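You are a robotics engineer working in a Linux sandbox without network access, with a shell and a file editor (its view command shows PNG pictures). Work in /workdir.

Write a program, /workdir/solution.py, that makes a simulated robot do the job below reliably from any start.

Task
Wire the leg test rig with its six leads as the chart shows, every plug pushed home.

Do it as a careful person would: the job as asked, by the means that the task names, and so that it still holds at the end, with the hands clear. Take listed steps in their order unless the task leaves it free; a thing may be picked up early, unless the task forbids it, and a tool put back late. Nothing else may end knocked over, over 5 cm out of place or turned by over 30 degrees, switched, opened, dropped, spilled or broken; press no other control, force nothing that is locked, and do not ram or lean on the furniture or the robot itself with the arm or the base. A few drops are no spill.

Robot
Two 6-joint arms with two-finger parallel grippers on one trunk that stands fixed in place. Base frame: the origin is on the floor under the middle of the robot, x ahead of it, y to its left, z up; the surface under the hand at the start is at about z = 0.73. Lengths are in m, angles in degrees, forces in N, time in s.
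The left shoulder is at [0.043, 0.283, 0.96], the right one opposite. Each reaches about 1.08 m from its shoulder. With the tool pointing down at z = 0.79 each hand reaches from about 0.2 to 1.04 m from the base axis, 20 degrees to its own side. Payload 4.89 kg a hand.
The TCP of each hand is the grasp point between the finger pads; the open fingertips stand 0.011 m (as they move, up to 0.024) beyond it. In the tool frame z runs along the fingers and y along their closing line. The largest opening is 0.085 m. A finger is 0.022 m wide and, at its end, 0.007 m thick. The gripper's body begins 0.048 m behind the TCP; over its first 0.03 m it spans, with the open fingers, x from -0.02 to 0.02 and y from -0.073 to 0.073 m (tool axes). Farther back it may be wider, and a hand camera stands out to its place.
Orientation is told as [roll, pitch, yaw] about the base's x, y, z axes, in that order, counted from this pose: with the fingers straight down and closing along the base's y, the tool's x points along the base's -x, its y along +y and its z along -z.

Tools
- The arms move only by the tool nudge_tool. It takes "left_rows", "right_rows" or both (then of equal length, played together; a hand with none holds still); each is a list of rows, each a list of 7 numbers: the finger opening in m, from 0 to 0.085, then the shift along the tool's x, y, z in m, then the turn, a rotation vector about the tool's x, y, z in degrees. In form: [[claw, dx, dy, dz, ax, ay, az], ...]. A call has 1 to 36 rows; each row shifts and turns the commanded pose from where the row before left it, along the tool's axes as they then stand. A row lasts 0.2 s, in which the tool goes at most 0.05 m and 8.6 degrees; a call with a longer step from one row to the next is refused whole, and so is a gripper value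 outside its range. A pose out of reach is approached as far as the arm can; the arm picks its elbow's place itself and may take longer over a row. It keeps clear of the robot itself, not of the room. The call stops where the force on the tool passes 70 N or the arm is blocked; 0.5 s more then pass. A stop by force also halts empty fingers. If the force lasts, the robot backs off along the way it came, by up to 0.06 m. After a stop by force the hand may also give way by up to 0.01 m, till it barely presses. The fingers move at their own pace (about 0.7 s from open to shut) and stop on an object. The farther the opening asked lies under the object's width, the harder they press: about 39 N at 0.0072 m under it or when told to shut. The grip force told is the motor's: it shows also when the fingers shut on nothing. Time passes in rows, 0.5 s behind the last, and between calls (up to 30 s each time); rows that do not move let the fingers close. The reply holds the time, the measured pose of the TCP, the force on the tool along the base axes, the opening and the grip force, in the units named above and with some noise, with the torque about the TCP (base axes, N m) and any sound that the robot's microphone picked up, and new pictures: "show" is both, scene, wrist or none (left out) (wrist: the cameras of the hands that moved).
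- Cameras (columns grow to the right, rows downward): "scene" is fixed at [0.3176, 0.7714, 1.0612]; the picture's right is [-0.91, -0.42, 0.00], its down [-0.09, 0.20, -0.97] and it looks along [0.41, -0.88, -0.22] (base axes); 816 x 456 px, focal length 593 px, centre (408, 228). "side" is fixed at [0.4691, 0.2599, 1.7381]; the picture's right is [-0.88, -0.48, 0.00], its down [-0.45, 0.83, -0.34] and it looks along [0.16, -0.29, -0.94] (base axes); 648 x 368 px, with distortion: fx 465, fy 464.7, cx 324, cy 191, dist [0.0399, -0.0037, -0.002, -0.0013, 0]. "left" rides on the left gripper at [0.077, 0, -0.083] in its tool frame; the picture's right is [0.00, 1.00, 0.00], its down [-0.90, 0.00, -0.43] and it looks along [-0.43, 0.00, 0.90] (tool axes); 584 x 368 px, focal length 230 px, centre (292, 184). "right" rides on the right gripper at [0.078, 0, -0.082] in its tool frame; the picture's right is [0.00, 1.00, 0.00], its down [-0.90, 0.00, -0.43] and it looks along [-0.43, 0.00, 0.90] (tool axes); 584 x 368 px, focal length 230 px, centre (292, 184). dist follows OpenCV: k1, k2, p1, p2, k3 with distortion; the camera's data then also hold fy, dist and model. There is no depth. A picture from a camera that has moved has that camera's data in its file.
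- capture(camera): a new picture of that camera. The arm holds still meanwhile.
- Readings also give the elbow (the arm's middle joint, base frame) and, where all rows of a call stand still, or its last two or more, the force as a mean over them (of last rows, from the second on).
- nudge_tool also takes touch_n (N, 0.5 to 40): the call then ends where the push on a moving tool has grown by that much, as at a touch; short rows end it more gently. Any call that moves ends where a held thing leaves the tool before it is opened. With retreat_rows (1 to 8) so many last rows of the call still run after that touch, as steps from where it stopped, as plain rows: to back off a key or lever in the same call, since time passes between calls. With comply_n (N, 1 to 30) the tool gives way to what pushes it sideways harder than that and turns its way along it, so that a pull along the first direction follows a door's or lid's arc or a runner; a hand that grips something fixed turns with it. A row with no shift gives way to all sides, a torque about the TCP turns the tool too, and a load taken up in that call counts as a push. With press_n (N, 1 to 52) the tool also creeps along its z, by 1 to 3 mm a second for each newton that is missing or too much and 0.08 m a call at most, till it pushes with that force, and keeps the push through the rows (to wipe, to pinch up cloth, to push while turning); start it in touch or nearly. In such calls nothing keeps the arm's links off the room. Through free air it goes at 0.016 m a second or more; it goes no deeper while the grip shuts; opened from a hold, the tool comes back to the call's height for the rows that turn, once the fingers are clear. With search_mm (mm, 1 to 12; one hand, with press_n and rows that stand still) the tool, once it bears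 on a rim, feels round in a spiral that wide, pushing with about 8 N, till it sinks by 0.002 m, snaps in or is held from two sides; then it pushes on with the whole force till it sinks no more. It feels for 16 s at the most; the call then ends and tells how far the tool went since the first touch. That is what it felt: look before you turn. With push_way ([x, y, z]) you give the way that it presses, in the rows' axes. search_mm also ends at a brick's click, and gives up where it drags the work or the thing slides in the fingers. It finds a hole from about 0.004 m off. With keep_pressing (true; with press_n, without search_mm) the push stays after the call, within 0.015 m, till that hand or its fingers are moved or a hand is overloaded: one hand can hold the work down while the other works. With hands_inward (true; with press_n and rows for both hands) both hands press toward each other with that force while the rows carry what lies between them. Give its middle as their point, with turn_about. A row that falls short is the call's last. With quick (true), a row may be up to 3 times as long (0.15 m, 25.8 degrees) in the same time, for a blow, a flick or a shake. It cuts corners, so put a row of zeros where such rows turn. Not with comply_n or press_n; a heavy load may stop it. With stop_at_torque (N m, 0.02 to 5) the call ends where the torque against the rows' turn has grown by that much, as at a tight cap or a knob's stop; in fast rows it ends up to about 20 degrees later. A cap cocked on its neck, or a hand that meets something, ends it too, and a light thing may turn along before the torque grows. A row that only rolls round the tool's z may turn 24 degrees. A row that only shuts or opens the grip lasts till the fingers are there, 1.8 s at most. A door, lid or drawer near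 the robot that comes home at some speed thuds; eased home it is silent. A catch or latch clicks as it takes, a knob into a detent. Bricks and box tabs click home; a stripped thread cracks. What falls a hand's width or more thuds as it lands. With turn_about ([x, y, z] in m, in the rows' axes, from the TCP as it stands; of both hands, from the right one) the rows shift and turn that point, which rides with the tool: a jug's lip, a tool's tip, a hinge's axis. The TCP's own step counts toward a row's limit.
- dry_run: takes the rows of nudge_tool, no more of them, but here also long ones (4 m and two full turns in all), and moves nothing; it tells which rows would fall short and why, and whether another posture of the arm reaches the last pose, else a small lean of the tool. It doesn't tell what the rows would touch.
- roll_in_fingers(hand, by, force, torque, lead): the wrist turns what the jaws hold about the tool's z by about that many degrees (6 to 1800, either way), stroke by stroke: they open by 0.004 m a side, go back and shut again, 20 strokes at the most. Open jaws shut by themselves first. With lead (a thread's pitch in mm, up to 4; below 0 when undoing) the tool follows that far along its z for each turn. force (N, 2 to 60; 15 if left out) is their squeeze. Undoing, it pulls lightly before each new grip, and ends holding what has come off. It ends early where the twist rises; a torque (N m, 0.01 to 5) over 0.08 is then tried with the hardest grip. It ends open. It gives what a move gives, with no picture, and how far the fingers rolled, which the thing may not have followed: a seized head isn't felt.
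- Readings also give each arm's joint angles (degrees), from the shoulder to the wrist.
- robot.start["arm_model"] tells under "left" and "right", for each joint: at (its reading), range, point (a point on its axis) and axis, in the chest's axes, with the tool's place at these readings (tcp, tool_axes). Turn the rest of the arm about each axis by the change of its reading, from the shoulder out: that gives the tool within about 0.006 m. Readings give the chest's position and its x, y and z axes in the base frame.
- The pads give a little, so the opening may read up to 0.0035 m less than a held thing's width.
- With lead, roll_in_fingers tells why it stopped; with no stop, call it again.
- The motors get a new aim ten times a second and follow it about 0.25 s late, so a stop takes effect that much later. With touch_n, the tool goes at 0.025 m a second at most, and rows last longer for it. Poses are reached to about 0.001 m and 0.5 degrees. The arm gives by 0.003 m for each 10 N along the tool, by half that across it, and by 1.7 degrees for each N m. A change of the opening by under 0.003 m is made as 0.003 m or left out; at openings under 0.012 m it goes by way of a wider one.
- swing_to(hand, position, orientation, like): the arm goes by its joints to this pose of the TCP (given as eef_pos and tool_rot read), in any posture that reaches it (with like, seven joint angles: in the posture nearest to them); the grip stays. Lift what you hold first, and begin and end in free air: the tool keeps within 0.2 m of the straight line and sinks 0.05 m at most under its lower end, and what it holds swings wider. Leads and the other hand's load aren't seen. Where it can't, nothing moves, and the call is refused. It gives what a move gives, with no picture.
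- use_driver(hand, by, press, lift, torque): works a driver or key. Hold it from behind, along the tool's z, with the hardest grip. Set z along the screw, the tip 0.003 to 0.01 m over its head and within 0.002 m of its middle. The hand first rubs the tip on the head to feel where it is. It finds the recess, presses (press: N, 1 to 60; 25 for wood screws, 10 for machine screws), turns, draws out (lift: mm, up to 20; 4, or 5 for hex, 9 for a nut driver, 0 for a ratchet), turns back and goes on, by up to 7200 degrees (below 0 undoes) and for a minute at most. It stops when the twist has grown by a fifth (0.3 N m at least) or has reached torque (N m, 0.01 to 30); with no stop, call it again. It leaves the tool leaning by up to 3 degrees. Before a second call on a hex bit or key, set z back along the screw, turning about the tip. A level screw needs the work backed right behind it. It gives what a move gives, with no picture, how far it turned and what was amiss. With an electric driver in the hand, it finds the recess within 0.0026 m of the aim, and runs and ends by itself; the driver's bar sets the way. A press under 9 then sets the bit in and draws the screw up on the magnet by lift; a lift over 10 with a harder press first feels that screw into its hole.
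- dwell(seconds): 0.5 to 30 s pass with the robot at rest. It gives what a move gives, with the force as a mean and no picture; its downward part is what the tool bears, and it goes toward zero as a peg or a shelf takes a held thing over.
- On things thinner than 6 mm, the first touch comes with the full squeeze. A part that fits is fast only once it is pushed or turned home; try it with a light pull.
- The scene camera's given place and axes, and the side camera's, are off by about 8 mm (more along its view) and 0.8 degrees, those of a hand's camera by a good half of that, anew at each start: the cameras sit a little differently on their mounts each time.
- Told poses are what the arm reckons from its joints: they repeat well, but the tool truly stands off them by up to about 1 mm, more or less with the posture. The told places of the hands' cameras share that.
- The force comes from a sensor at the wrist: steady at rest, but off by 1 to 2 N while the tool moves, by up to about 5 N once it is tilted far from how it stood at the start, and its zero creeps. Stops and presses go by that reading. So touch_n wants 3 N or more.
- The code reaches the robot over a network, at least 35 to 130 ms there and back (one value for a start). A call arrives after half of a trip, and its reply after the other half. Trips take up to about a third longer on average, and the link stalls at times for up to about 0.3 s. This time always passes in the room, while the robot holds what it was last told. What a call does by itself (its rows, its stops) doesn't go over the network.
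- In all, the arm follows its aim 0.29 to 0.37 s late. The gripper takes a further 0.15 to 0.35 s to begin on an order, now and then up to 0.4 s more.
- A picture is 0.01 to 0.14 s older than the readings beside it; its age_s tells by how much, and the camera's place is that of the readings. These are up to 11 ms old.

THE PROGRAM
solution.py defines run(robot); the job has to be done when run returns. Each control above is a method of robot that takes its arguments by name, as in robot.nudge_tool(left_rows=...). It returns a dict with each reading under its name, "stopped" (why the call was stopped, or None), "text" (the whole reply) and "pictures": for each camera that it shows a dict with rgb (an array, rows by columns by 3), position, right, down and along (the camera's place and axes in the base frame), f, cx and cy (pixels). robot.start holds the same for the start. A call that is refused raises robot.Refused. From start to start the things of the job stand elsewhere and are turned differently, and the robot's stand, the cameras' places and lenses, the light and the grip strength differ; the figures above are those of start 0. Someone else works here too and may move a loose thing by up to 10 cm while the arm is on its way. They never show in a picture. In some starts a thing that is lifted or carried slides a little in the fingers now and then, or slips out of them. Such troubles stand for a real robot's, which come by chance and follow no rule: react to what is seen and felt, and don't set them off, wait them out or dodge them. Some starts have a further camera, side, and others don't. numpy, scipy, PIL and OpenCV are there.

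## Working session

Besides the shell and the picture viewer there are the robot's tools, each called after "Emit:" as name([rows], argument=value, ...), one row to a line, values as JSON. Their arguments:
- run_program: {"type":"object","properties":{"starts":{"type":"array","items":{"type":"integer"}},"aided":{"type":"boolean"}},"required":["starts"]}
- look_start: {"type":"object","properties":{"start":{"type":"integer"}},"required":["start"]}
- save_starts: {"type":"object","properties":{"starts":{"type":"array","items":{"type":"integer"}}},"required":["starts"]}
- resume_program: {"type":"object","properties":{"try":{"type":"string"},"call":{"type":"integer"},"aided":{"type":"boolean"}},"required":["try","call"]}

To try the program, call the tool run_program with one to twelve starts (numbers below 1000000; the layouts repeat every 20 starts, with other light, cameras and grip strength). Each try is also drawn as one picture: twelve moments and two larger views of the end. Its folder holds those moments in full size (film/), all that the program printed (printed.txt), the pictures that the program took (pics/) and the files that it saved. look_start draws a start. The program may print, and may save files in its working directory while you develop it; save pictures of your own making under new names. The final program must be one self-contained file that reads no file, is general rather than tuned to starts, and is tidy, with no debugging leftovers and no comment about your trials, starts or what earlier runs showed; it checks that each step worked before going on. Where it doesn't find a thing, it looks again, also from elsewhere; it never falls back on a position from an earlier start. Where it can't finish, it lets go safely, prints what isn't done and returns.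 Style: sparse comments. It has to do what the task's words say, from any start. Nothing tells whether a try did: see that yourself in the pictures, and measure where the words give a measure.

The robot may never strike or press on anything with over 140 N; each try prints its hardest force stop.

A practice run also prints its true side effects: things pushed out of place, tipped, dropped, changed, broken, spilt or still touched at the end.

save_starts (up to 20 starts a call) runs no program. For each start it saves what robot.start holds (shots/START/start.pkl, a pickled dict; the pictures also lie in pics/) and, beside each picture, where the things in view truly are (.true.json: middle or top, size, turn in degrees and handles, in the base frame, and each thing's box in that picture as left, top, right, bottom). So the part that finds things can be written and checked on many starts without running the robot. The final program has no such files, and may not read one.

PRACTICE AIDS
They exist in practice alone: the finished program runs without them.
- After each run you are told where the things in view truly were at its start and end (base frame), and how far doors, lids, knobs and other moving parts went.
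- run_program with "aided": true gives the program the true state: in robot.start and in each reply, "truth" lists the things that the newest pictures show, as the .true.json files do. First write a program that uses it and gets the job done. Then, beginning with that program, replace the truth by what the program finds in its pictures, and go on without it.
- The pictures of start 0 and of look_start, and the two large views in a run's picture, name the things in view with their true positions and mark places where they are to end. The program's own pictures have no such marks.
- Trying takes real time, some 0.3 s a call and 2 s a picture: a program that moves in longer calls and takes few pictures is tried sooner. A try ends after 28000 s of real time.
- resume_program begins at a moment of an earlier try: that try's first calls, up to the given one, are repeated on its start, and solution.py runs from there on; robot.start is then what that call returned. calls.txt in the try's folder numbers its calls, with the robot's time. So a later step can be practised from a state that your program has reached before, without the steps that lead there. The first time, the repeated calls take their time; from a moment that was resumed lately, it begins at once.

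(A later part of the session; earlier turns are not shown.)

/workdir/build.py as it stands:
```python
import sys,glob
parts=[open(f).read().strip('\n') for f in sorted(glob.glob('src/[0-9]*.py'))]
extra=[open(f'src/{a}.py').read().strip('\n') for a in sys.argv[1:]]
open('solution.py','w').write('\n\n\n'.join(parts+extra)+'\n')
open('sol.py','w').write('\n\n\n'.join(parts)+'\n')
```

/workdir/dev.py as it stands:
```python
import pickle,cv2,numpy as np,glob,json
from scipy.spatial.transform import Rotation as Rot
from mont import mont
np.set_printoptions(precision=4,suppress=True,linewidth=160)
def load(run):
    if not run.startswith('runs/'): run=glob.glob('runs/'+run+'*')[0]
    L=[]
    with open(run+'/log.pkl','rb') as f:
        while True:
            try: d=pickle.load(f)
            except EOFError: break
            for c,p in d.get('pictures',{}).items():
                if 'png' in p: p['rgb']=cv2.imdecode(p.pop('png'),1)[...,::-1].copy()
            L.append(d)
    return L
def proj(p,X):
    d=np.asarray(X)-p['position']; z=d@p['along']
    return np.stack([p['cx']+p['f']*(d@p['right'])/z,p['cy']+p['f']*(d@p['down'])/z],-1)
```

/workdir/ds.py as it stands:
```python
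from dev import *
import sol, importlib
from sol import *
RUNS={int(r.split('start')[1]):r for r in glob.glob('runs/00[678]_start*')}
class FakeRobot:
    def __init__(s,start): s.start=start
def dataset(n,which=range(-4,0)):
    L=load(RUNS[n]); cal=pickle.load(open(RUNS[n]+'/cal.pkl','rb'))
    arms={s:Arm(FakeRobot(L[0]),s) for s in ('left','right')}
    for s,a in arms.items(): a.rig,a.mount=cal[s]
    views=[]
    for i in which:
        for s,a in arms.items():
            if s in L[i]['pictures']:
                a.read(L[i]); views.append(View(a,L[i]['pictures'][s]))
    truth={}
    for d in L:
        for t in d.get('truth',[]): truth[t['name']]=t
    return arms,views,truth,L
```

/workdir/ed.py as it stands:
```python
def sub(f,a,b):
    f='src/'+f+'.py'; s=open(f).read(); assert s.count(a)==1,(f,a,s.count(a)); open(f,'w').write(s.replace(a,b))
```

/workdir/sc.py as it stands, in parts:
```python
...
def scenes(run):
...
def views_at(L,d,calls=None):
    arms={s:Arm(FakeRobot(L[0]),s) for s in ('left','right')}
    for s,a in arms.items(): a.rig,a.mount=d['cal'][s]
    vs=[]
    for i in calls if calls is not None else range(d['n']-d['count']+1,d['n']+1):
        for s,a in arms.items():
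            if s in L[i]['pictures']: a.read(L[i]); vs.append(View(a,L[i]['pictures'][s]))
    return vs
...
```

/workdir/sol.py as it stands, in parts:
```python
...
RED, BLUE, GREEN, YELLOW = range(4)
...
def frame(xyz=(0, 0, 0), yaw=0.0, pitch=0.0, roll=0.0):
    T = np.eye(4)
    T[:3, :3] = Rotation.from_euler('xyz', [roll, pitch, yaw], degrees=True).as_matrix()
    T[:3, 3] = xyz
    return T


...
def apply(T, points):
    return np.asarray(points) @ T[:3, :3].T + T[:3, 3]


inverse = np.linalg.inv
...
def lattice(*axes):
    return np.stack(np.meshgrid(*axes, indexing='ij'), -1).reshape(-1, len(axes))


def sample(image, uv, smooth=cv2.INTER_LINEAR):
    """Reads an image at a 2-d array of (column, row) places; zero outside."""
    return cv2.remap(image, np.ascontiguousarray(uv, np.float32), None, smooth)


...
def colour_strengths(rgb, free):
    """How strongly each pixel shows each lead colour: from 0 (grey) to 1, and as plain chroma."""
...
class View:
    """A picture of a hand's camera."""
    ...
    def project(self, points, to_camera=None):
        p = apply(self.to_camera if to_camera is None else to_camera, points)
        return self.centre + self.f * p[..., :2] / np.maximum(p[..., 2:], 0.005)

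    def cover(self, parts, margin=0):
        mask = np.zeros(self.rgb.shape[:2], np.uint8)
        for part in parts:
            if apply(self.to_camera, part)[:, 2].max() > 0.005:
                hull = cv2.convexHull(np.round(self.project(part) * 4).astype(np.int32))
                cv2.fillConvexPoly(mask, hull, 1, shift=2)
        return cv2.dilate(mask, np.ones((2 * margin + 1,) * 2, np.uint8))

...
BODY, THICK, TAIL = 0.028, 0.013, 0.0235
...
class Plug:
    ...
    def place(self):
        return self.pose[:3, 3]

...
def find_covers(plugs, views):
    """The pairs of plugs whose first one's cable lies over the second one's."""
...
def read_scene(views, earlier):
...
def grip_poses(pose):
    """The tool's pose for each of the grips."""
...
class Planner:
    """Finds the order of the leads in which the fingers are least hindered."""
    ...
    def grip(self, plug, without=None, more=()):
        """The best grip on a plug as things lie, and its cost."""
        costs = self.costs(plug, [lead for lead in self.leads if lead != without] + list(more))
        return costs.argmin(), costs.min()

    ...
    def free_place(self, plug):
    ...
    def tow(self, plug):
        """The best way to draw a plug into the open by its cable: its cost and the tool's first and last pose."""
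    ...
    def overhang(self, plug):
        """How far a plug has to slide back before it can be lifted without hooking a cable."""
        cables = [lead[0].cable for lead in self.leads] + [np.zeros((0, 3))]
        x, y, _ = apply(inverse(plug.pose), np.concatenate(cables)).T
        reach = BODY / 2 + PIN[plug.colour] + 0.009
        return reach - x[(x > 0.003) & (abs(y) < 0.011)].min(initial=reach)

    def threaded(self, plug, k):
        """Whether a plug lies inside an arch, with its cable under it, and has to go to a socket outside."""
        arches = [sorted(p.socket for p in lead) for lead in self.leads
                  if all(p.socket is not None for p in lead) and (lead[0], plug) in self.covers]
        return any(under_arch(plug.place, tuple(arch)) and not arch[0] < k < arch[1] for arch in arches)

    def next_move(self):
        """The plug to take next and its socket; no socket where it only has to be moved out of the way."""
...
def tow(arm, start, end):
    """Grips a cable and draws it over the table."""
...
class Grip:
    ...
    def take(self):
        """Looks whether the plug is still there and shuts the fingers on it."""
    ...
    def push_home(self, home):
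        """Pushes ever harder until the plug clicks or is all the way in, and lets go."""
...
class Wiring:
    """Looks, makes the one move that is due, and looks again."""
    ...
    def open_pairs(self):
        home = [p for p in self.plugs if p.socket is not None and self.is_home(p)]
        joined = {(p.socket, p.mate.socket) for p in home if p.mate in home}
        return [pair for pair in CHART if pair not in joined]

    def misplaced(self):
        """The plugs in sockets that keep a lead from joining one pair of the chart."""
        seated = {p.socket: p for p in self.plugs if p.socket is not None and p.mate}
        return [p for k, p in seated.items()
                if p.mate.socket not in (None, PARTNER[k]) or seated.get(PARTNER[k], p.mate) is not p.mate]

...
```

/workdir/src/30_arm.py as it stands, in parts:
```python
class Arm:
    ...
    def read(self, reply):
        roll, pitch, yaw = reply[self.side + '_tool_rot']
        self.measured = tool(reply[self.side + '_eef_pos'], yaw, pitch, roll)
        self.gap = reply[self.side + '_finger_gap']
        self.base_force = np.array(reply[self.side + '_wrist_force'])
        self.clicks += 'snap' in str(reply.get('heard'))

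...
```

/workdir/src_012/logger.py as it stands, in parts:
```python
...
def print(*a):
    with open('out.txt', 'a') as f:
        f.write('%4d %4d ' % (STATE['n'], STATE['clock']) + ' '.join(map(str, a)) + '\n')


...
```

```bash
cd /workdir && cat > t18.py <<'E'
from ds import *
import pickle
R=pickle.load(open('/tmp/pairs.pkl','rb'))
def views(c):
    side='right' if c['colour']==3 else 'left'
    a=Arm(FakeRobot(c['start']),side); a.rig,a.mount=c['cal'][side]; vs=[]
    for r in c['r']: a.read(r); vs.append(View(a,r['pictures'][side]))
    return vs
def held0(c):
    pose=frame((0,0,THICK/2)); G=np.array(c['grip']); 
    import sol
    old=sol.GRIPS; sol.GRIPS=G[None]; h=grip_poses(pose)[0]; sol.GRIPS=old
    return inverse(h)@pose
def ends(v,c):
    h=held0(c); u,w=v.project(apply(v.hand@h,(0,0,0)))
    out=[]
    for du,rng in ((0,(1,)),(8 if c['colour']<3 else 10,(-1,))):
        col=np.mean([sample(v.colours[c['colour']],np.stack([np.full(400,u+s*du),w+rng[0]*np.arange(400)*0.125],-1)[None])[0] for s in(-1,1)],0)
        out.append(np.argmax(col<0.5*np.median(col[:60]))*0.125)
    return np.array(out)
if __name__=='__main__':
    rows=[]
    for c in R:
        if c['fault']: continue
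        a,b=views(c); e=ends(b,c)-ends(a,c)
        rows.append((c['run'][5:],c['n1'],c['colour'],c['slid'],e,len(c['push']),len(c['push2']),c['grip']))
    E=np.array([r[4] for r in rows]); Y=np.array([r[2]==3 for r in rows])
    for m in (Y,~Y): print(np.percentile(E[m],[1,10,50,90,99],axis=0).T)
    for r in rows:
        if abs(r[4]).max()>2.2 or r[5]>1 or r[6]>2: print(*r)
E
python3 t18.py
```

```text
[[-2.955 -2.    -0.625  0.625  1.5  ]
 [-2.79  -2.    -0.625  0.4    1.54 ]]
[[-19.1275  -1.375    1.375   18.925   20.5   ]
 [ -9.6475  -3.375   -0.875    1.625   13.8025]]
010_start20 36 0 1.1 [13.875 -3.375] 1 1 [-10.0, -0.002, 0.016, 0.0015, 0.0]
010_start20 75 1 0.8 [1.375 6.125] 1 1 [-10.0, -0.002, 0.016, 0.005, 0.4]
010_start20 106 1 1.9 [19.5  2.5] 1 2 [-10.0, -0.002, 0.016, 0.0015, 0.0]
010_start20 126 2 0.6 [18.625 -1.5  ] 1 1 [-10.0, -0.002, 0.009, 0.0015, 0.2]
010_start20 145 2 1.7 [1.375 3.375] 1 1 [-10.0, -0.002, 0.016, 0.0015, 0.0]
010_start20 259 3 1.3 [ 0.375 -1.75 ] 1 3 [-10.0, -0.002, 0.016, 0.0015, 0.0]
010_start21 112 2 0.1 [19.125 -0.875] 1 1 [-10.0, -0.002, 0.016, 0.0015, 0.0]
010_start21 131 2 1.3 [ 0.625 -3.125] 1 1 [-10.0, -0.002, 0.016, 0.0015, 0.0]
010_start21 150 0 0.1 [13.    -0.875] 1 1 [-10.0, -0.002, 0.016, 0.0015, 0.0]
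010_start21 188 1 0.2 [18.5  -1.25] 1 1 [-10.0, -0.002, 0.016, 0.0015, 0.0]
010_start21 207 1 0.5 [ 0.375 -8.125] 1 1 [-10.0, -0.002, 0.016, 0.0015, 0.0]
010_start22 59 2 0.3 [19.375 -0.375] 1 1 [-10.0, -0.002, 0.009, 0.0015, 0.2]
010_start22 97 1 0.2 [19.375 -1.625] 1 1 [-10.0, -0.002, 0.016, 0.0015, 0.0]
010_start22 135 0 1.2 [13.  0.] 1 1 [-10.0, -0.002, 0.016, 0.0015, 0.0]
010_start22 166 0 1.1 [ 1.625 -9.   ] 3 1 [-10.0, -0.002, 0.016, 0.0015, 0.0]
010_start22 210 3 1.5 [ 1.25 -2.25] 1 1 [-10.0, -0.002, 0.016, 0.0015, 0.0]
010_start23 21 1 0.3 [20.  -0.5] 1 1 [-10.0, -0.002, 0.016, 0.0015, 0.0]
010_start23 40 1 0.9 [-0.875 -3.875] 1 1 [-10.0, -0.002, 0.016, 0.0015, 0.0]
010_start23 78 0 0.9 [10.75 -3.5 ] 1 1 [-20.0, -0.002, 0.016, 0.0015, 0.15]
010_start23 128 2 3.1 [18.875 -4.75 ] 1 2 [-10.0, -0.002, 0.016, 0.0015, 0.0]
010_start24 36 2 0.9 [18.875 -1.25 ] 1 1 [-10.0, -0.002, 0.016, 0.0015, 0.0]
010_start24 55 2 0.5 [-0.125 -5.375] 1 1 [-10.0, -0.002, 0.016, 0.0015, 0.0]
010_start24 74 1 1.0 [19.125  2.75 ] 1 1 [-10.0, -0.002, 0.016, 0.0015, 0.0]
010_start24 93 1 0.3 [0.    3.625] 1 3 [-10.0, -0.002, 0.016, 0.0015, 0.0]
010_start24 167 0 0.2 [-2.25   3.125] 1 1 [-10.0, -0.002, 0.016, 0.0015, 0.0]
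010_start24 186 0 2.8 [12.75   2.375] 1 1 [-10.0, -0.002, 0.016, 0.0015, 0.0]
010_start24 262 3 1.5 [ 1.5 -2.5] 1 1 [-10.0, -0.002, 0.016, 0.0015, 0.0]
010_start25 21 2 0.7 [20.    -2.125] 1 1 [-10.0, -0.002, 0.016, 0.0015, 0.0]
010_start25 59 0 0.2 [12.5   -0.625] 1 1 [-10.0, -0.002, 0.016, 0.0015, 0.0]
010_start25 78 0 0.3 [ 0.375 -3.125] 1 1 [-10.0, -0.002, 0.016, 0.0015, 0.0]
010_start25 140 1 2.5 [17.875  1.375] 1 1 [-10.0, -0.002, 0.016, 0.0015, 0.0]
010_start26 21 3 0.7 [0.125 0.   ] 3 1 [-10.0, -0.002, 0.016, 0.0015, 0.0]
010_start26 65 2 0.7 [18.875 -1.375] 1 1 [-10.0, -0.002, 0.016, 0.0015, 0.0]
010_start26 118 1 0.4 [18.125 -0.25 ] 1 1 [-10.0, -0.002, 0.016, 0.0015, 0.0]
010_start26 149 1 0.5 [ 0.875 -9.   ] 1 1 [-10.0, -0.002, 0.016, 0.0015, 0.0]
010_start26 168 0 1.1 [11.375  0.25 ] 1 1 [-10.0, -0.002, 0.016, 0.0015, 0.0]
010_start26 187 0 0.6 [-0.5   -3.125] 1 1 [-10.0, -0.002, 0.016, 0.0015, 0.0]
010_start27 21 0 0.5 [11.875 -1.625] 1 1 [-10.0, -0.002, 0.016, 0.0015, 0.0]
010_start27 59 2 0.2 [16.75 -0.75] 1 1 [-10.0, -0.002, 0.016, 0.0015, 0.0]
010_start27 97 1 0.2 [18.125 -0.625] 1 1 [-10.0, -0.002, 0.016, 0.0015, 0.0]
010_start27 154 3 1.3 [ 1.125 -2.5  ] 1 1 [-10.0, -0.002, 0.016, 0.0015, 0.0]
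010_start28 21 3 2.0 [-2.625 -2.5  ] 1 1 [-10.0, -0.002, 0.016, 0.0015, 0.0]
010_start28 40 3 1.7 [-1.875 -2.625] 1 1 [-10.0, -0.002, 0.016, 0.0015, 0.0]
010_start28 74 1 0.7 [16.125 -0.375] 1 1 [-10.0, -0.002, 0.016, 0.0015, 0.0]
010_start28 112 0 0.8 [-2.375 -1.625] 1 2 [-10.0, -0.002, 0.016, 0.0015, 0.0]
010_start28 132 0 0.5 [12.125 -0.75 ] 1 1 [-10.0, -0.002, 0.016, 0.0015, 0.0]
010_start28 170 3 1.5 [-1.375 -2.625] 1 1 [-10.0, -0.002, 0.016, 0.0015, 0.0]
010_start28 220 2 0.2 [17. -1.] 1 1 [-10.0, -0.002, 0.016, 0.0015, 0.0]
010_start28 239 3 1.9 [-2.625 -2.625] 1 1 [-10.0, -0.002, 0.016, 0.0015, 0.0]
010_start28 258 3 1.8 [-1.25 -2.75] 1 1 [-10.0, -0.002, 0.016, 0.0015, 0.0]
010_start29 21 0 0.1 [12.375 -1.125] 1 1 [-10.0, -0.002, 0.016, 0.0015, 0.0]
010_start29 97 2 0.4 [16.875 -1.125] 1 1 [-10.0, -0.002, 0.016, 0.0015, 0.0]
010_start29 135 1 0.3 [18.125 -0.875] 1 1 [-10.0, -0.002, 0.016, 0.0015, 0.0]
010_start29 192 3 2.0 [ 1.25  -2.875] 1 1 [-10.0, -0.002, 0.016, 0.0015, 0.0]
011_start30 21 2 0.4 [16.    -1.125] 1 1 [-10.0, -0.002, 0.016, 0.0015, 0.0]
011_start30 97 1 0.1 [17.25 -1.  ] 1 1 [-10.0, -0.002, 0.016, 0.0015, 0.0]
011_start30 167 0 0.6 [ 7.5  22.25] 1 1 [-20.0, -0.002, 0.016, 0.0015, 0.15]
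011_start31 97 0 0.7 [-0.125 -0.25 ] 2 1 [-10.0, -0.002, 0.016, 0.0015, 0.0]
011_start31 119 0 1.5 [ 1.125 -2.375] 1 1 [-10.0, -0.002, 0.016, 0.0015, 0.0]
011_start32 21 1 0.3 [17.375 -1.25 ] 1 1 [-10.0, -0.002, 0.016, 0.0015, 0.0]
011_start32 93 3 1.9 [ 1.5  -2.25] 1 1 [-20.0, -0.002, 0.016, 0.0015, 0.15]
011_start32 131 0 1.2 [14.125  1.   ] 1 1 [-10.0, -0.002, 0.016, 0.0015, 0.0]
011_start32 150 2 1.1 [-24.75    1.875] 1 1 [-10.0, -0.002, 0.016, 0.0015, 0.0]
011_start32 169 2 1.1 [ 0.875 -2.25 ] 1 1 [-10.0, -0.002, 0.016, 0.0015, 0.0]
011_start33 21 1 0.9 [17.375 -1.625] 1 1 [-10.0, -0.002, 0.016, 0.0015, 0.0]
011_start33 40 2 0.1 [19.25   0.125] 1 1 [-10.0, -0.002, 0.016, 0.005, 0.4]
011_start33 116 0 1.5 [12.5    0.125] 1 1 [-10.0, -0.002, 0.016, 0.0015, 0.0]
011_start34 21 2 0.5 [21.375 -1.5  ] 1 1 [-10.0, -0.002, 0.016, 0.0015, 0.0]
011_start34 59 0 0.5 [15.125 -1.625] 3 1 [-10.0, -0.002, 0.016, 0.0015, 0.0]
011_start34 103 1 0.3 [ 6.75  -2.625] 1 1 [-10.0, -0.007, 0.016, 0.0015, 0.3]
011_start34 122 1 1.1 [12.375 -1.5  ] 1 1 [-30.0, -0.002, 0.016, 0.0015, 0.5]
011_start34 180 1 0.6 [-26.    -28.375] 1 1 [0.0, -0.002, 0.016, 0.0015, 0.4]
011_start34 288 1 0.3 [-26.375 -28.25 ] 1 1 [0.0, -0.002, 0.016, 0.0015, 0.4]
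011_start35 41 0 1.0 [13.375 -0.375] 1 1 [-10.0, -0.002, 0.016, 0.0015, 0.0]
011_start35 106 1 1.4 [ 1.5 -6.5] 1 1 [-20.0, -0.002, 0.016, 0.0015, 0.15]
011_start35 163 2 0.7 [18.75  -1.375] 1 1 [-10.0, -0.002, 0.016, 0.0015, 0.0]
011_start35 182 2 0.5 [ 0.5  -7.75] 1 2 [-10.0, -0.002, 0.016, 0.0015, 0.0]
011_start35 221 3 2.7 [-2.375  1.375] 1 1 [-10.0, -0.002, 0.016, 0.0015, 0.0]
011_start36 21 0 1.0 [12.625 -5.75 ] 1 1 [-10.0, -0.002, 0.016, 0.0015, 0.0]
011_start36 59 2 0.5 [19.125 -2.5  ] 1 1 [-10.0, -0.002, 0.016, 0.0015, 0.0]
011_start36 97 1 0.3 [19.125 -3.625] 1 1 [-10.0, -0.002, 0.016, 0.0015, 0.0]
011_start36 230 3 1.6 [ 1.75 -2.25] 1 1 [-10.0, -0.002, 0.016, 0.0015, 0.0]
011_start37 21 2 0.7 [18.375 -4.75 ] 1 1 [-10.0, -0.002, 0.016, 0.0015, 0.0]
011_start37 78 0 1.5 [17.125  0.5  ] 1 1 [-10.0, -0.002, 0.016, 0.0015, 0.0]
011_start37 116 1 1.4 [19.375  0.625] 1 1 [-10.0, -0.002, 0.016, 0.0015, 0.0]
011_start37 192 3 1.7 [-2.375 -0.125] 1 1 [-10.0, -0.002, 0.016, 0.0015, 0.0]
011_start38 74 1 0.4 [19.5    0.375] 1 1 [-10.0, -0.002, 0.016, 0.0015, 0.0]
011_start38 112 0 0.2 [12.25  -1.875] 1 1 [-10.0, -0.002, 0.016, 0.0015, 0.0]
011_start38 131 0 0.1 [-0.25 -0.75] 2 1 [-20.0, -0.007, 0.009, 0.0015, 0.65]
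011_start38 153 2 0.4 [18.25  -3.875] 1 1 [-10.0, -0.002, 0.016, 0.0015, 0.0]
011_start38 172 2 1.4 [-1.25  4.  ] 1 1 [-10.0, -0.002, 0.016, 0.0015, 0.0]
011_start39 36 2 0.4 [17.625  0.25 ] 1 1 [-10.0, -0.002, 0.016, 0.0015, 0.0]
011_start39 74 0 0.3 [12.25  -0.125] 1 1 [-10.0, -0.002, 0.016, 0.0015, 0.0]
011_start39 93 0 0.7 [17.    3.75] 1 1 [-10.0, -0.002, 0.016, 0.0015, 0.0]
011_start39 112 1 0.1 [18.375 -4.5  ] 1 1 [-10.0, -0.002, 0.016, 0.0015, 0.0]
011_start39 143 1 1.6 [-1.625  2.25 ] 1 1 [-10.0, -0.002, 0.016, 0.0015, 0.0]
011_start39 181 3 1.2 [-3.375  1.125] 5 0 [-10.0, -0.002, 0.016, 0.0015, 0.0]
011_start39 220 3 2.1 [-3.125 -0.25 ] 1 3 [-10.0, -0.002, 0.016, 0.0015, 0.0]
011_start39 241 3 1.7 [-2.375 -0.25 ] 1 1 [-10.0, -0.002, 0.016, 0.0015, 0.0]
011_start39 260 3 3.7 [-4.625  1.375] 0 0 [-10.0, -0.002, 0.016, 0.0015, 0.0]
011_start39 277 3 2.3 [-2.75 -0.5 ] 1 3 [-10.0, -0.002, 0.016, 0.0015, 0.0]
011_start39 298 3 2.1 [-2.875  0.375] 1 1 [-10.0, -0.002, 0.016, 0.0015, 0.0]
012_start41 59 3 1.9 [-0.75  -0.125] 2 3 [-10.0, -0.002, 0.016, 0.0015, 0.0]
012_start41 133 2 0.2 [18.625 -1.125] 1 1 [-10.0, -0.002, 0.016, 0.0015, 0.0]
012_start41 209 0 0.3 [14.375 -1.5  ] 1 1 [-10.0, -0.002, 0.016, 0.0015, 0.0]
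012_start41 247 1 0.5 [20.5   -2.125] 1 1 [-10.0, -0.002, 0.016, 0.0015, 0.0]
012_start41 266 1 3.2 [-3.125  1.125] 1 2 [-10.0, -0.002, 0.016, 0.0015, 0.0]
012_start42 98 2 0.2 [17.375 -2.25 ] 1 1 [-10.0, -0.002, 0.009, 0.0015, 0.2]
012_start42 117 2 0.2 [-0.375  4.75 ] 1 1 [-10.0, -0.002, 0.016, 0.0015, 0.0]
012_start42 136 1 0.3 [18.25  -1.625] 1 1 [-10.0, -0.002, 0.016, 0.0015, 0.0]
012_start42 155 1 0.1 [ 0.375 -3.875] 1 1 [-10.0, -0.002, 0.016, 0.005, 0.4]
012_start42 174 0 0.2 [12.625 -2.5  ] 1 1 [-10.0, -0.002, 0.016, 0.0015, 0.0]
012_start42 205 0 1.3 [-1.375  3.375] 1 1 [-10.0, -0.002, 0.016, 0.0015, 0.0]
012_start43 90 2 1.1 [19.5    1.625] 1 1 [-10.0, -0.002, 0.016, 0.0015, 0.0]
012_start43 109 0 1.2 [-1.25   5.625] 1 1 [-10.0, -0.002, 0.016, 0.0015, 0.0]
012_start43 128 0 1.2 [11.125  0.875] 1 1 [-20.0, -0.002, 0.016, 0.0015, 0.15]
012_start43 166 3 0.8 [-2.5  -0.25] 1 2 [-10.0, -0.002, 0.016, 0.0015, 0.0]
012_start44 36 2 0.5 [15.375  0.125] 1 1 [-10.0, -0.002, 0.016, 0.0015, 0.0]
012_start44 74 1 0.9 [17.125 -3.25 ] 1 1 [-10.0, -0.002, 0.016, 0.0015, 0.0]
012_start44 132 0 1.5 [10.75 -1.5 ] 1 1 [-10.0, -0.002, 0.016, 0.0015, 0.0]
012_start44 170 3 0.3 [-0.375 -2.25 ] 1 1 [-10.0, -0.002, 0.016, 0.0015, 0.0]
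012_start44 227 3 0.7 [ 0.25 -2.25] 1 1 [-10.0, -0.002, 0.016, 0.0015, 0.0]
012_start44 246 3 1.7 [ 1.5   -4.625] 1 1 [-10.0, -0.002, 0.016, 0.0015, 0.0]
012_start45 21 2 0.8 [17.     0.375] 1 1 [-10.0, -0.002, 0.016, 0.0015, 0.0]
012_start45 59 0 0.4 [12.875 -0.375] 1 1 [-10.0, -0.002, 0.016, 0.0015, 0.0]
012_start45 79 0 1.7 [ 0.75  -3.375] 1 1 [-10.0, -0.002, 0.016, 0.0015, 0.0]
012_start45 217 1 1.6 [19.125 16.5  ] 1 1 [-10.0, -0.002, 0.016, 0.0015, 0.0]
012_start46 59 2 0.5 [19.     1.875] 1 1 [-10.0, -0.002, 0.016, 0.0015, 0.0]
012_start46 94 1 0.7 [14.25  -2.125] 1 1 [-20.0, -0.007, 0.009, 0.005, 1.05]
012_start46 126 1 0.1 [ 0.375 -5.25 ] 1 1 [-10.0, -0.002, 0.009, 0.0015, 0.2]
012_start46 164 0 0.7 [10.25   1.375] 1 1 [-10.0, -0.002, 0.016, 0.0015, 0.0]
012_start46 184 0 1.5 [-1.125  4.   ] 1 1 [-10.0, -0.002, 0.016, 0.0015, 0.0]
012_start46 261 3 1.9 [-2.625  0.125] 1 3 [-10.0, -0.002, 0.016, 0.0015, 0.0]
012_start50 21 2 0.3 [17.875 -0.75 ] 1 1 [-10.0, -0.002, 0.016, 0.0015, 0.0]
012_start50 59 1 0.2 [18.5   -1.375] 1 1 [-10.0, -0.002, 0.016, 0.0015, 0.0]
012_start50 130 3 2.6 [-2.375  1.5  ] 1 1 [-10.0, -0.002, 0.016, 0.0015, 0.0]
012_start50 183 0 0.3 [ 9.875 22.625] 1 1 [-20.0, -0.002, 0.016, 0.0015, 0.15]
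012_start50 202 3 1.2 [-1.   -2.25] 1 1 [-10.0, -0.002, 0.016, 0.0015, 0.0]
012_start50 221 3 1.0 [-0.625 -2.5  ] 1 1 [-10.0, -0.002, 0.016, 0.0015, 0.0]
012_start54 21 2 0.3 [17.75 -4.25] 1 1 [-10.0, -0.002, 0.016, 0.0015, 0.0]
012_start54 59 0 0.1 [13.875 -2.625] 1 1 [-10.0, -0.002, 0.016, 0.0015, 0.0]
012_start54 98 1 0.8 [20.25 -1.75] 1 2 [-20.0, -0.007, 0.016, 0.0015, 0.45]
012_start54 130 1 2.5 [-1.75 -4.25] 1 1 [-10.0, -0.002, 0.016, 0.0015, 0.0]
012_start55 40 0 0.7 [13.25  -0.875] 1 1 [-10.0, -0.002, 0.016, 0.0015, 0.0]
012_start55 75 1 0.5 [18.875 -2.75 ] 1 1 [-10.0, -0.002, 0.016, 0.0015, 0.0]
012_start55 114 2 0.2 [17.625 -2.125] 1 1 [-10.0, -0.002, 0.016, 0.0015, 0.0]
012_start59 37 2 0.5 [17.    -1.625] 1 1 [-10.0, -0.002, 0.016, 0.0015, 0.0]
012_start59 75 0 0.1 [11.75  -0.875] 1 1 [-10.0, -0.002, 0.016, 0.0015, 0.0]
012_start59 113 1 0.6 [16.5 -2. ] 1 1 [-10.0, -0.002, 0.016, 0.0015, 0.0]
012_start59 182 3 1.8 [ 1.75 -7.25] 1 1 [-10.0, -0.002, 0.016, 0.0015, 0.0]
013_start60 154 1 0.3 [19.5   -0.875] 1 1 [-10.0, -0.002, 0.016, 0.0015, 0.0]
013_start60 173 2 0.8 [18.   -0.25] 1 1 [-10.0, -0.002, 0.009, 0.0015, 0.2]
013_start60 192 2 1.4 [ 0.875 -2.75 ] 1 1 [-10.0, -0.002, 0.016, 0.0015, 0.0]
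013_start60 246 3 0.8 [-1.5   -0.625] 5 0 [-10.0, -0.002, 0.016, 0.0015, 0.0]
013_start60 278 3 1.9 [-2.625 -0.25 ] 1 1 [-10.0, -0.002, 0.016, 0.0015, 0.0]
013_start61 75 2 0.5 [17.75  -0.625] 1 1 [-10.0, -0.002, 0.016, 0.0015, 0.0]
013_start61 129 0 0.5 [11.   -0.25] 1 1 [-10.0, -0.002, 0.016, 0.0015, 0.0]
013_start61 167 3 0.8 [-2.75  -0.875] 1 1 [-10.0, -0.002, 0.016, 0.0015, 0.0]
013_start61 221 1 0.5 [16.625 -1.125] 1 1 [-10.0, -0.002, 0.016, 0.0015, 0.0]
013_start62 40 3 1.4 [-2.125 -0.5  ] 3 1 [-10.0, -0.002, 0.016, 0.0015, 0.0]
013_start62 81 2 0.1 [18.  0.] 1 2 [-10.0, -0.002, 0.009, 0.0015, 0.2]
013_start62 120 1 1.6 [18.   0.5] 1 1 [-10.0, -0.002, 0.016, 0.0015, 0.0]
013_start62 190 0 1.0 [ 1.5   -9.875] 2 1 [-10.0, -0.002, 0.016, 0.0015, 0.0]
013_start64 36 2 0.2 [16.625  1.25 ] 1 1 [-10.0, -0.002, 0.016, 0.0015, 0.0]
013_start64 90 1 0.8 [29.375 -3.   ] 1 1 [-10.0, -0.002, 0.016, 0.0015, 0.0]
013_start64 141 1 0.6 [ 0.25 -6.  ] 1 1 [-10.0, -0.002, 0.016, 0.0015, 0.0]
013_start64 180 0 0.7 [11.875  3.5  ] 1 1 [-10.0, -0.002, 0.016, 0.0015, 0.0]
013_start67 21 0 1.1 [12.375  0.5  ] 1 1 [-10.0, -0.002, 0.016, 0.0015, 0.0]
013_start67 59 2 0.2 [17.375 -1.25 ] 1 1 [-10.0, -0.002, 0.016, 0.0015, 0.0]
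013_start67 97 1 0.5 [17.375 -2.   ] 1 1 [-10.0, -0.002, 0.016, 0.0015, 0.0]
013_start69 21 0 0.2 [13.625 -1.25 ] 1 1 [-10.0, -0.002, 0.016, 0.0015, 0.0]
013_start69 91 2 0.4 [18.75  -0.375] 1 1 [-10.0, -0.002, 0.016, 0.0015, 0.0]
013_start69 129 1 0.2 [20.5   -1.375] 1 1 [-10.0, -0.002, 0.016, 0.0015, 0.0]
013_start72 69 1 0.7 [19.75   1.875] 1 1 [-10.0, -0.002, 0.016, 0.0015, 0.0]
013_start72 104 1 1.3 [-0.25 -2.25] 1 1 [-20.0, -0.007, 0.016, 0.0015, 0.45]
013_start72 139 0 0.7 [-1.375  1.5  ] 2 1 [-10.0, -0.002, 0.016, 0.0015, 0.0]
013_start72 177 0 2.1 [14.375 -0.125] 1 1 [-10.0, -0.002, 0.016, 0.0015, 0.0]
013_start72 307 2 1.8 [19.75 -1.  ] 1 1 [-20.0, -0.007, 0.016, 0.0015, 0.45]
013_start72 364 3 3.0 [-0.875  1.625] 1 3 [-10.0, -0.002, 0.016, 0.0015, 0.0]
013_start72 489 3 1.5 [-2.625  0.   ] 5 0 [-10.0, -0.002, 0.016, 0.0015, 0.0]
013_start77 69 2 0.6 [18.625  3.375] 1 1 [-10.0, -0.002, 0.016, 0.0015, 0.0]
013_start77 177 3 0.5 [-1.   -1.25] 5 0 [-10.0, -0.002, 0.016, 0.0015, 0.0]
013_start77 209 3 0.7 [-0.625 -0.5  ] 1 3 [-10.0, -0.002, 0.016, 0.0015, 0.0]
013_start77 249 0 1.6 [13.125 -0.875] 1 1 [-10.0, -0.002, 0.016, 0.0015, 0.0]
013_start77 288 1 2.3 [18.625 -1.25 ] 1 1 [-10.0, -0.002, 0.016, 0.0015, 0.0]
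014_start60 125 3 1.9 [-2.625  0.   ] 1 1 [-10.0, -0.002, 0.016, 0.0015, 0.0]
014_start63 153 3 2.1 [ 1.5  -2.25] 1 1 [-10.0, -0.002, 0.016, 0.0015, 0.0]
014_start65 58 3 1.9 [-2.25   0.375] 3 1 [-10.0, -0.002, 0.016, 0.0015, 0.0]
014_start65 120 3 0.3 [ 0.125 -0.75 ] 1 3 [-10.0, -0.002, 0.016, 0.0015, 0.0]
014_start72 21 3 2.7 [-2.5    4.875] 5 0 [-10.0, -0.002, 0.016, 0.0015, 0.0]
014_start72 108 3 2.9 [-0.625  0.875] 1 3 [-10.0, -0.002, 0.016, 0.0015, 0.0]
```

```bash
cd /workdir && cat > /tmp/e.py <<'E'
from ed import sub
sub('70_hand', """        \"\"\"Pushes ever harder until the plug clicks or is all the way in, and lets go.\"\"\"""", """        \"\"\"Pushes ever harder until the plug clicks or is all the way in, and lets go; tells whether it clicked.\"\"\"""")
sub('70_hand', """        print('  click', arm.clicks - clicks)
""", """        print('  click', arm.clicks - clicks)
        return arm.clicks > clicks
""")
sub('80_run', """        # A small gap that stays after a further push is the picture's error.
        return -BODY / 2 - plug.place[0] < np.interp(self.pushes[plug.socket], (1, 3), (0.0007, 0.0022))
""", """        # A push without a click is repeated; a small gap that stays after further pushes is the picture's error.
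        pushes = self.pushes[plug.socket]
        return pushes >= 1 and -BODY / 2 - plug.place[0] < np.interp(pushes, (1, 3), (0.0007, 0.0022))
""")
sub('80_run', """        if not hold.take():
            self.failures.append(plug.place)
        elif pull:""", """        if not hold.take():
            self.failures.append(plug.place)
            self.pushes[plug.socket] += 0.5
        elif pull:""")
sub('80_run', """                hold.push_home(home)
                self.pushes[k] = 1
""", """                self.pushes[k] = int(hold.push_home(home))
""")
E
PYTHONPATH=. python3 /tmp/e.py
cat > src/faults3.py <<'E'
FAULT = dict(left=1)
_next = Planner.next_move


def yellow_only(self):
    if all(p.socket is not None for p in self.plugs if p.colour == YELLOW):
        return None, None
    pf = self.pairs_for
    self.pairs_for = lambda lead: pf(lead) if lead[0].colour == YELLOW else []
    plug, k = _next(self)
    if FAULT['left'] and k is not None and plug.mate.socket is not None:
        wrong = 2 * plug.mate.socket - k if 6 <= 2 * plug.mate.socket - k <= 11 else 2 * k - plug.mate.socket
        if all(p.socket != wrong for p in self.plugs):
            FAULT['left'] = 0
            print('  FAULT wrong', k, wrong)
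            return plug, wrong
    return plug, k


Planner.next_move = yellow_only
E
python3 build.py logger faults3 && python3 -c "import solution"
cat > t19.py <<'E'
# fuzz: erase colours / parts of pictures, plan on the result
from sc import *
import sol, random, traceback, time
sol.print=lambda *a: None
random.seed(1)
for run,idx in (('012_start41',0),('012_start54',5),('013_start67',9),('012_start45',-1)):
    L=load(run); d=scenes(run)[idx]
    for mode in ('none','erase','blot','noise'):
        vs=views_at(L,d)
        for v in vs:
            if mode=='erase':
                for c in (RED,YELLOW): v.colours[c]=0; v.chroma[c]=0
            elif mode=='blot':
                m=v.cover([lattice((-0.15,0),(-0.45,-0.15),(0,0.05))])>0; v.colours[:,m]=0; v.chroma[:,m]=0
            elif mode=='noise':
                n=cv2.GaussianBlur(np.random.randn(*v.rgb.shape).astype(np.float32),(0,0),1.2)*60
                v.colours,v.chroma=colour_strengths(np.clip(v.rgb+n,0,255),v.free)
        t=time.time()
        try:
            plugs,sure=read_scene(vs,[]); P=Planner(plugs,find_covers(plugs,vs),[]); p,k=P.next_move()
            w=Wiring([]); w.plugs=plugs; w.open_pairs(); w.misplaced()
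            for q in plugs[::3]+P.strays:
                P.grip(q); P.free_place(q); P.tow(q); P.overhang(q); P.threaded(q,7)
            print(run,mode,len(plugs),sure,len(P.strays),p and (p.colour,k),round(time.time()-t,1))
        except Exception: print(run,mode); traceback.print_exc()
P=Planner([],set(),[]); print(P.next_move())
E
python3 t19.py
```

```text
012_start41 none 12 True 0 (3, 10) 8.3
012_start41 erase 4 False 0 (1, 1) 3.9
012_start41 blot 7 False 3 (0, 0) 5.1
012_start41 noise 11 False 1 (0, 0) 8.7
012_start54 none 12 True 0 (1, 4) 8.6
012_start54 erase 4 False 0 (1, 4) 4.4
012_start54 blot 7 False 3 (3, 10) 4.2
012_start54 noise 10 False 2 (1, 4) 8.7
013_start67 none 12 True 0 (1, 4) 9.8
013_start67 erase 4 False 0 (1, 4) 4.4
013_start67 blot 6 False 2 (3, 8) 4.4
013_start67 noise 11 False 1 (3, 6) 9.5
012_start45 none 12 True 0 None 10.2
012_start45 erase 4 False 0 None 4.0
012_start45 blot 6 False 2 None 4.2
012_start45 noise 12 True 0 None 8.8
(None, None)
```

Emit:
run_program(starts=[60,63,66,70], aided=true)

```text
start 60: the program ran to its end; ended at 2274 s after 789 calls; force stops 0; side effects: none; picture: runs/015_start60/film.png
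truly, at the start (base frame, m): power lead middle [0.664, 0.24, 0.733]; power plug middle [0.724, 0.331, 0.736], turned -62.0 degrees; power plug middle [0.773, 0.239, 0.736], turned -62.0 degrees; sensor lead middle [0.575, 0.101, 0.733]; sensor plug middle [0.682, 0.104, 0.736], turned -113.0 degrees; sensor plug middle [0.647, 0.021, 0.737], turned -113.0 degrees; sensor lead middle [0.685, 0.018, 0.733]; sensor plug middle [0.785, 0.066, 0.736], turned -93.0 degrees; sensor plug middle [0.781, -0.023, 0.736], turned -93.0 degrees; bus lead middle [0.585, -0.13, 0.733]; bus plug middle [0.652, -0.078, 0.736], turned -71.0 degrees; bus plug middle [0.67, -0.131, 0.736], turned -71.0 degrees; bus lead middle [0.687, -0.157, 0.733]; bus plug middle [0.775, -0.143, 0.736], turned -122.0 degrees; bus plug middle [0.746, -0.191, 0.736], turned -122.0 degrees; bus lead middle [0.641, -0.338, 0.733]
truly, at the end (base frame, m): power lead middle [0.664, 0.24, 0.733]; power plug middle [0.724, 0.331, 0.736], turned -62.0 degrees; power plug middle [0.773, 0.239, 0.736], turned -62.0 degrees; sensor lead middle [0.575, 0.101, 0.733]; sensor plug middle [0.682, 0.104, 0.736], turned -113.0 degrees; sensor plug middle [0.647, 0.021, 0.737], turned -113.0 degrees; sensor lead middle [0.685, 0.018, 0.733]; sensor plug middle [0.785, 0.066, 0.736], turned -93.0 degrees; sensor plug middle [0.781, -0.023, 0.736], turned -93.0 degrees; bus lead middle [0.583, -0.124, 0.733]; bus plug middle [0.652, -0.078, 0.736], turned -76.0 degrees; bus plug middle [0.669, -0.131, 0.736], turned -76.0 degrees; bus lead middle [0.684, -0.268, 0.753]; bus plug middle [0.797, -0.29, 0.772], turned -89.0 degrees; bus plug middle [0.628, -0.22, 0.738], turned -95.0 degrees; bus lead middle [0.538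, -0.094, 0.746]

start 63: the program ran to its end; ended at 613 s after 240 calls; force stops 0; side effects: none; picture: runs/015_start63/film.png
truly, at the start (base frame, m): power lead middle [0.68, 0.38, 0.733]; power plug middle [0.788, 0.368, 0.736], turned -125.0 degrees; power plug middle [0.728, 0.282, 0.736], turned -125.0 degrees; sensor lead middle [0.676, 0.186, 0.733]; sensor plug middle [0.769, 0.239, 0.736], turned -85.0 degrees; sensor plug middle [0.777, 0.149, 0.736], turned -85.0 degrees; sensor lead middle [0.587, 0.018, 0.733]; sensor plug middle [0.675, 0.08, 0.736], turned -80.0 degrees; sensor plug middle [0.69, -0.009, 0.736], turned -80.0 degrees; bus lead middle [0.699, -0.133, 0.733]; bus plug middle [0.772, -0.09, 0.736], turned -79.0 degrees; bus plug middle [0.783, -0.145, 0.736], turned -79.0 degrees; bus lead middle [0.569, -0.196, 0.733]; bus plug middle [0.652, -0.178, 0.736], turned -97.0 degrees; bus plug middle [0.646, -0.234, 0.736], turned -97.0 degrees; bus lead middle [0.703, -0.32, 0.733]
truly, at the end (base frame, m): power lead middle [0.68, 0.38, 0.733]; power plug middle [0.788, 0.368, 0.736], turned -125.0 degrees; power plug middle [0.728, 0.282, 0.736], turned -125.0 degrees; sensor lead middle [0.676, 0.186, 0.733]; sensor plug middle [0.769, 0.239, 0.736], turned -85.0 degrees; sensor plug middle [0.777, 0.149, 0.736], turned -85.0 degrees; sensor lead middle [0.587, 0.018, 0.733]; sensor plug middle [0.675, 0.08, 0.736], turned -80.0 degrees; sensor plug middle [0.69, -0.009, 0.736], turned -80.0 degrees; bus lead middle [0.721, -0.083, 0.758]; bus plug middle [0.798, -0.055, 0.772], turned -90.0 degrees; bus plug middle [0.798, -0.125, 0.772], turned -90.0 degrees; bus lead middle [0.718, -0.207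, 0.764]; bus plug middle [0.798, -0.175, 0.772], turned -90.0 degrees; bus plug middle [0.798, -0.24, 0.772], turned -90.0 degrees; bus lead middle [0.719, -0.327, 0.764]

start 66: the program ran to its end; ended at 2131 s after 750 calls; force stops 2, the hardest at 128 N; side effects: none; picture: runs/015_start66/film.png
truly, at the start (base frame, m): power lead middle [0.485, 0.31, 0.733]; power plug middle [0.593, 0.323, 0.736], turned -112.0 degrees; power plug middle [0.555, 0.226, 0.736], turned -112.0 degrees; sensor lead middle [0.433, 0.056, 0.733]; sensor plug middle [0.531, 0.098, 0.736], turned -92.0 degrees; sensor plug middle [0.529, 0.009, 0.737], turned -91.0 degrees; sensor lead middle [0.572, 0.021, 0.733]; sensor plug middle [0.651, 0.088, 0.736], turned -69.0 degrees; sensor plug middle [0.684, 0.004, 0.736], turned -69.0 degrees; bus lead middle [0.602, -0.089, 0.733]; bus plug middle [0.677, -0.05, 0.736], turned -82.0 degrees; bus plug middle [0.685, -0.106, 0.736], turned -82.0 degrees; bus lead middle [0.479, -0.249, 0.733]; bus plug middle [0.554, -0.21, 0.736], turned -82.0 degrees; bus plug middle [0.562, -0.265, 0.736], turned -82.0 degrees; bus lead middle [0.519, -0.383, 0.733]
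truly, at the end (base frame, m): power lead middle [0.485, 0.31, 0.733]; power plug middle [0.593, 0.323, 0.736], turned -112.0 degrees; power plug middle [0.555, 0.226, 0.736], turned -112.0 degrees; sensor lead middle [0.433, 0.056, 0.733]; sensor plug middle [0.531, 0.098, 0.736], turned -92.0 degrees; sensor plug middle [0.529, 0.009, 0.737], turned -92.0 degrees; sensor lead middle [0.572, 0.021, 0.733]; sensor plug middle [0.651, 0.088, 0.736], turned -69.0 degrees; sensor plug middle [0.684, 0.004, 0.736], turned -69.0 degrees; bus lead middle [0.628, -0.143, 0.754]; bus plug middle [0.698, -0.174, 0.772], turned -92.0 degrees; bus plug middle [0.686, -0.182, 0.737], turned -105.0 degrees; bus lead middle [0.592, -0.186, 0.746]; bus plug middle [0.549, -0.233, 0.74], turned 172.0 degrees; bus plug middle [0.697, -0.126, 0.772], turned -86.0 degrees; bus lead middle [0.519, -0.383, 0.733]

start 70: the program ran to its end; ended at 4384 s after 1755 calls; force stops 0; side effects: none; picture: runs/015_start70/film.png
truly, at the start (base frame, m): power lead middle [0.663, 0.359, 0.733]; power plug middle [0.771, 0.353, 0.736], turned -122.0 degrees; power plug middle [0.717, 0.264, 0.736], turned -122.0 degrees; sensor lead middle [0.573, 0.153, 0.734]; sensor plug middle [0.676, 0.182, 0.736], turned -99.0 degrees; sensor plug middle [0.662, 0.093, 0.737], turned -99.0 degrees; sensor lead middle [0.65, 0.098, 0.733]; sensor plug middle [0.755, 0.117, 0.736], turned -105.0 degrees; sensor plug middle [0.732, 0.03, 0.736], turned -105.0 degrees; bus lead middle [0.69, -0.083, 0.733]; bus plug middle [0.775, -0.08, 0.736], turned -107.0 degrees; bus plug middle [0.759, -0.133, 0.736], turned -107.0 degrees; bus lead middle [0.57, -0.225, 0.733];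 bus plug middle [0.637, -0.173, 0.736], turned -71.0 degrees; bus plug middle [0.655, -0.226, 0.736], turned -71.0 degrees; bus lead middle [0.622, -0.319, 0.733]
truly, at the end (base frame, m): power lead middle [0.663, 0.359, 0.733]; power plug middle [0.771, 0.353, 0.736], turned -122.0 degrees; power plug middle [0.717, 0.264, 0.736], turned -122.0 degrees; sensor lead middle [0.573, 0.153, 0.734]; sensor plug middle [0.676, 0.182, 0.736], turned -99.0 degrees; sensor plug middle [0.662, 0.093, 0.737], turned -99.0 degrees; sensor lead middle [0.65, 0.098, 0.733]; sensor plug middle [0.755, 0.117, 0.736], turned -105.0 degrees; sensor plug middle [0.732, 0.03, 0.736], turned -105.0 degrees; bus lead middle [0.585, -0.131, 0.733]; bus plug middle [0.654, -0.099, 0.736], turned -87.0 degrees; bus plug middle [0.671, -0.127, 0.736], turned -72.0 degrees; bus lead middle [0.573, -0.238, 0.733]; bus plug middle [0.623, -0.159, 0.736], turned -51.0 degrees; bus plug middle [0.633, -0.217, 0.737], turned -15.0 degrees; bus lead middle [0.677, -0.252, 0.749]
```

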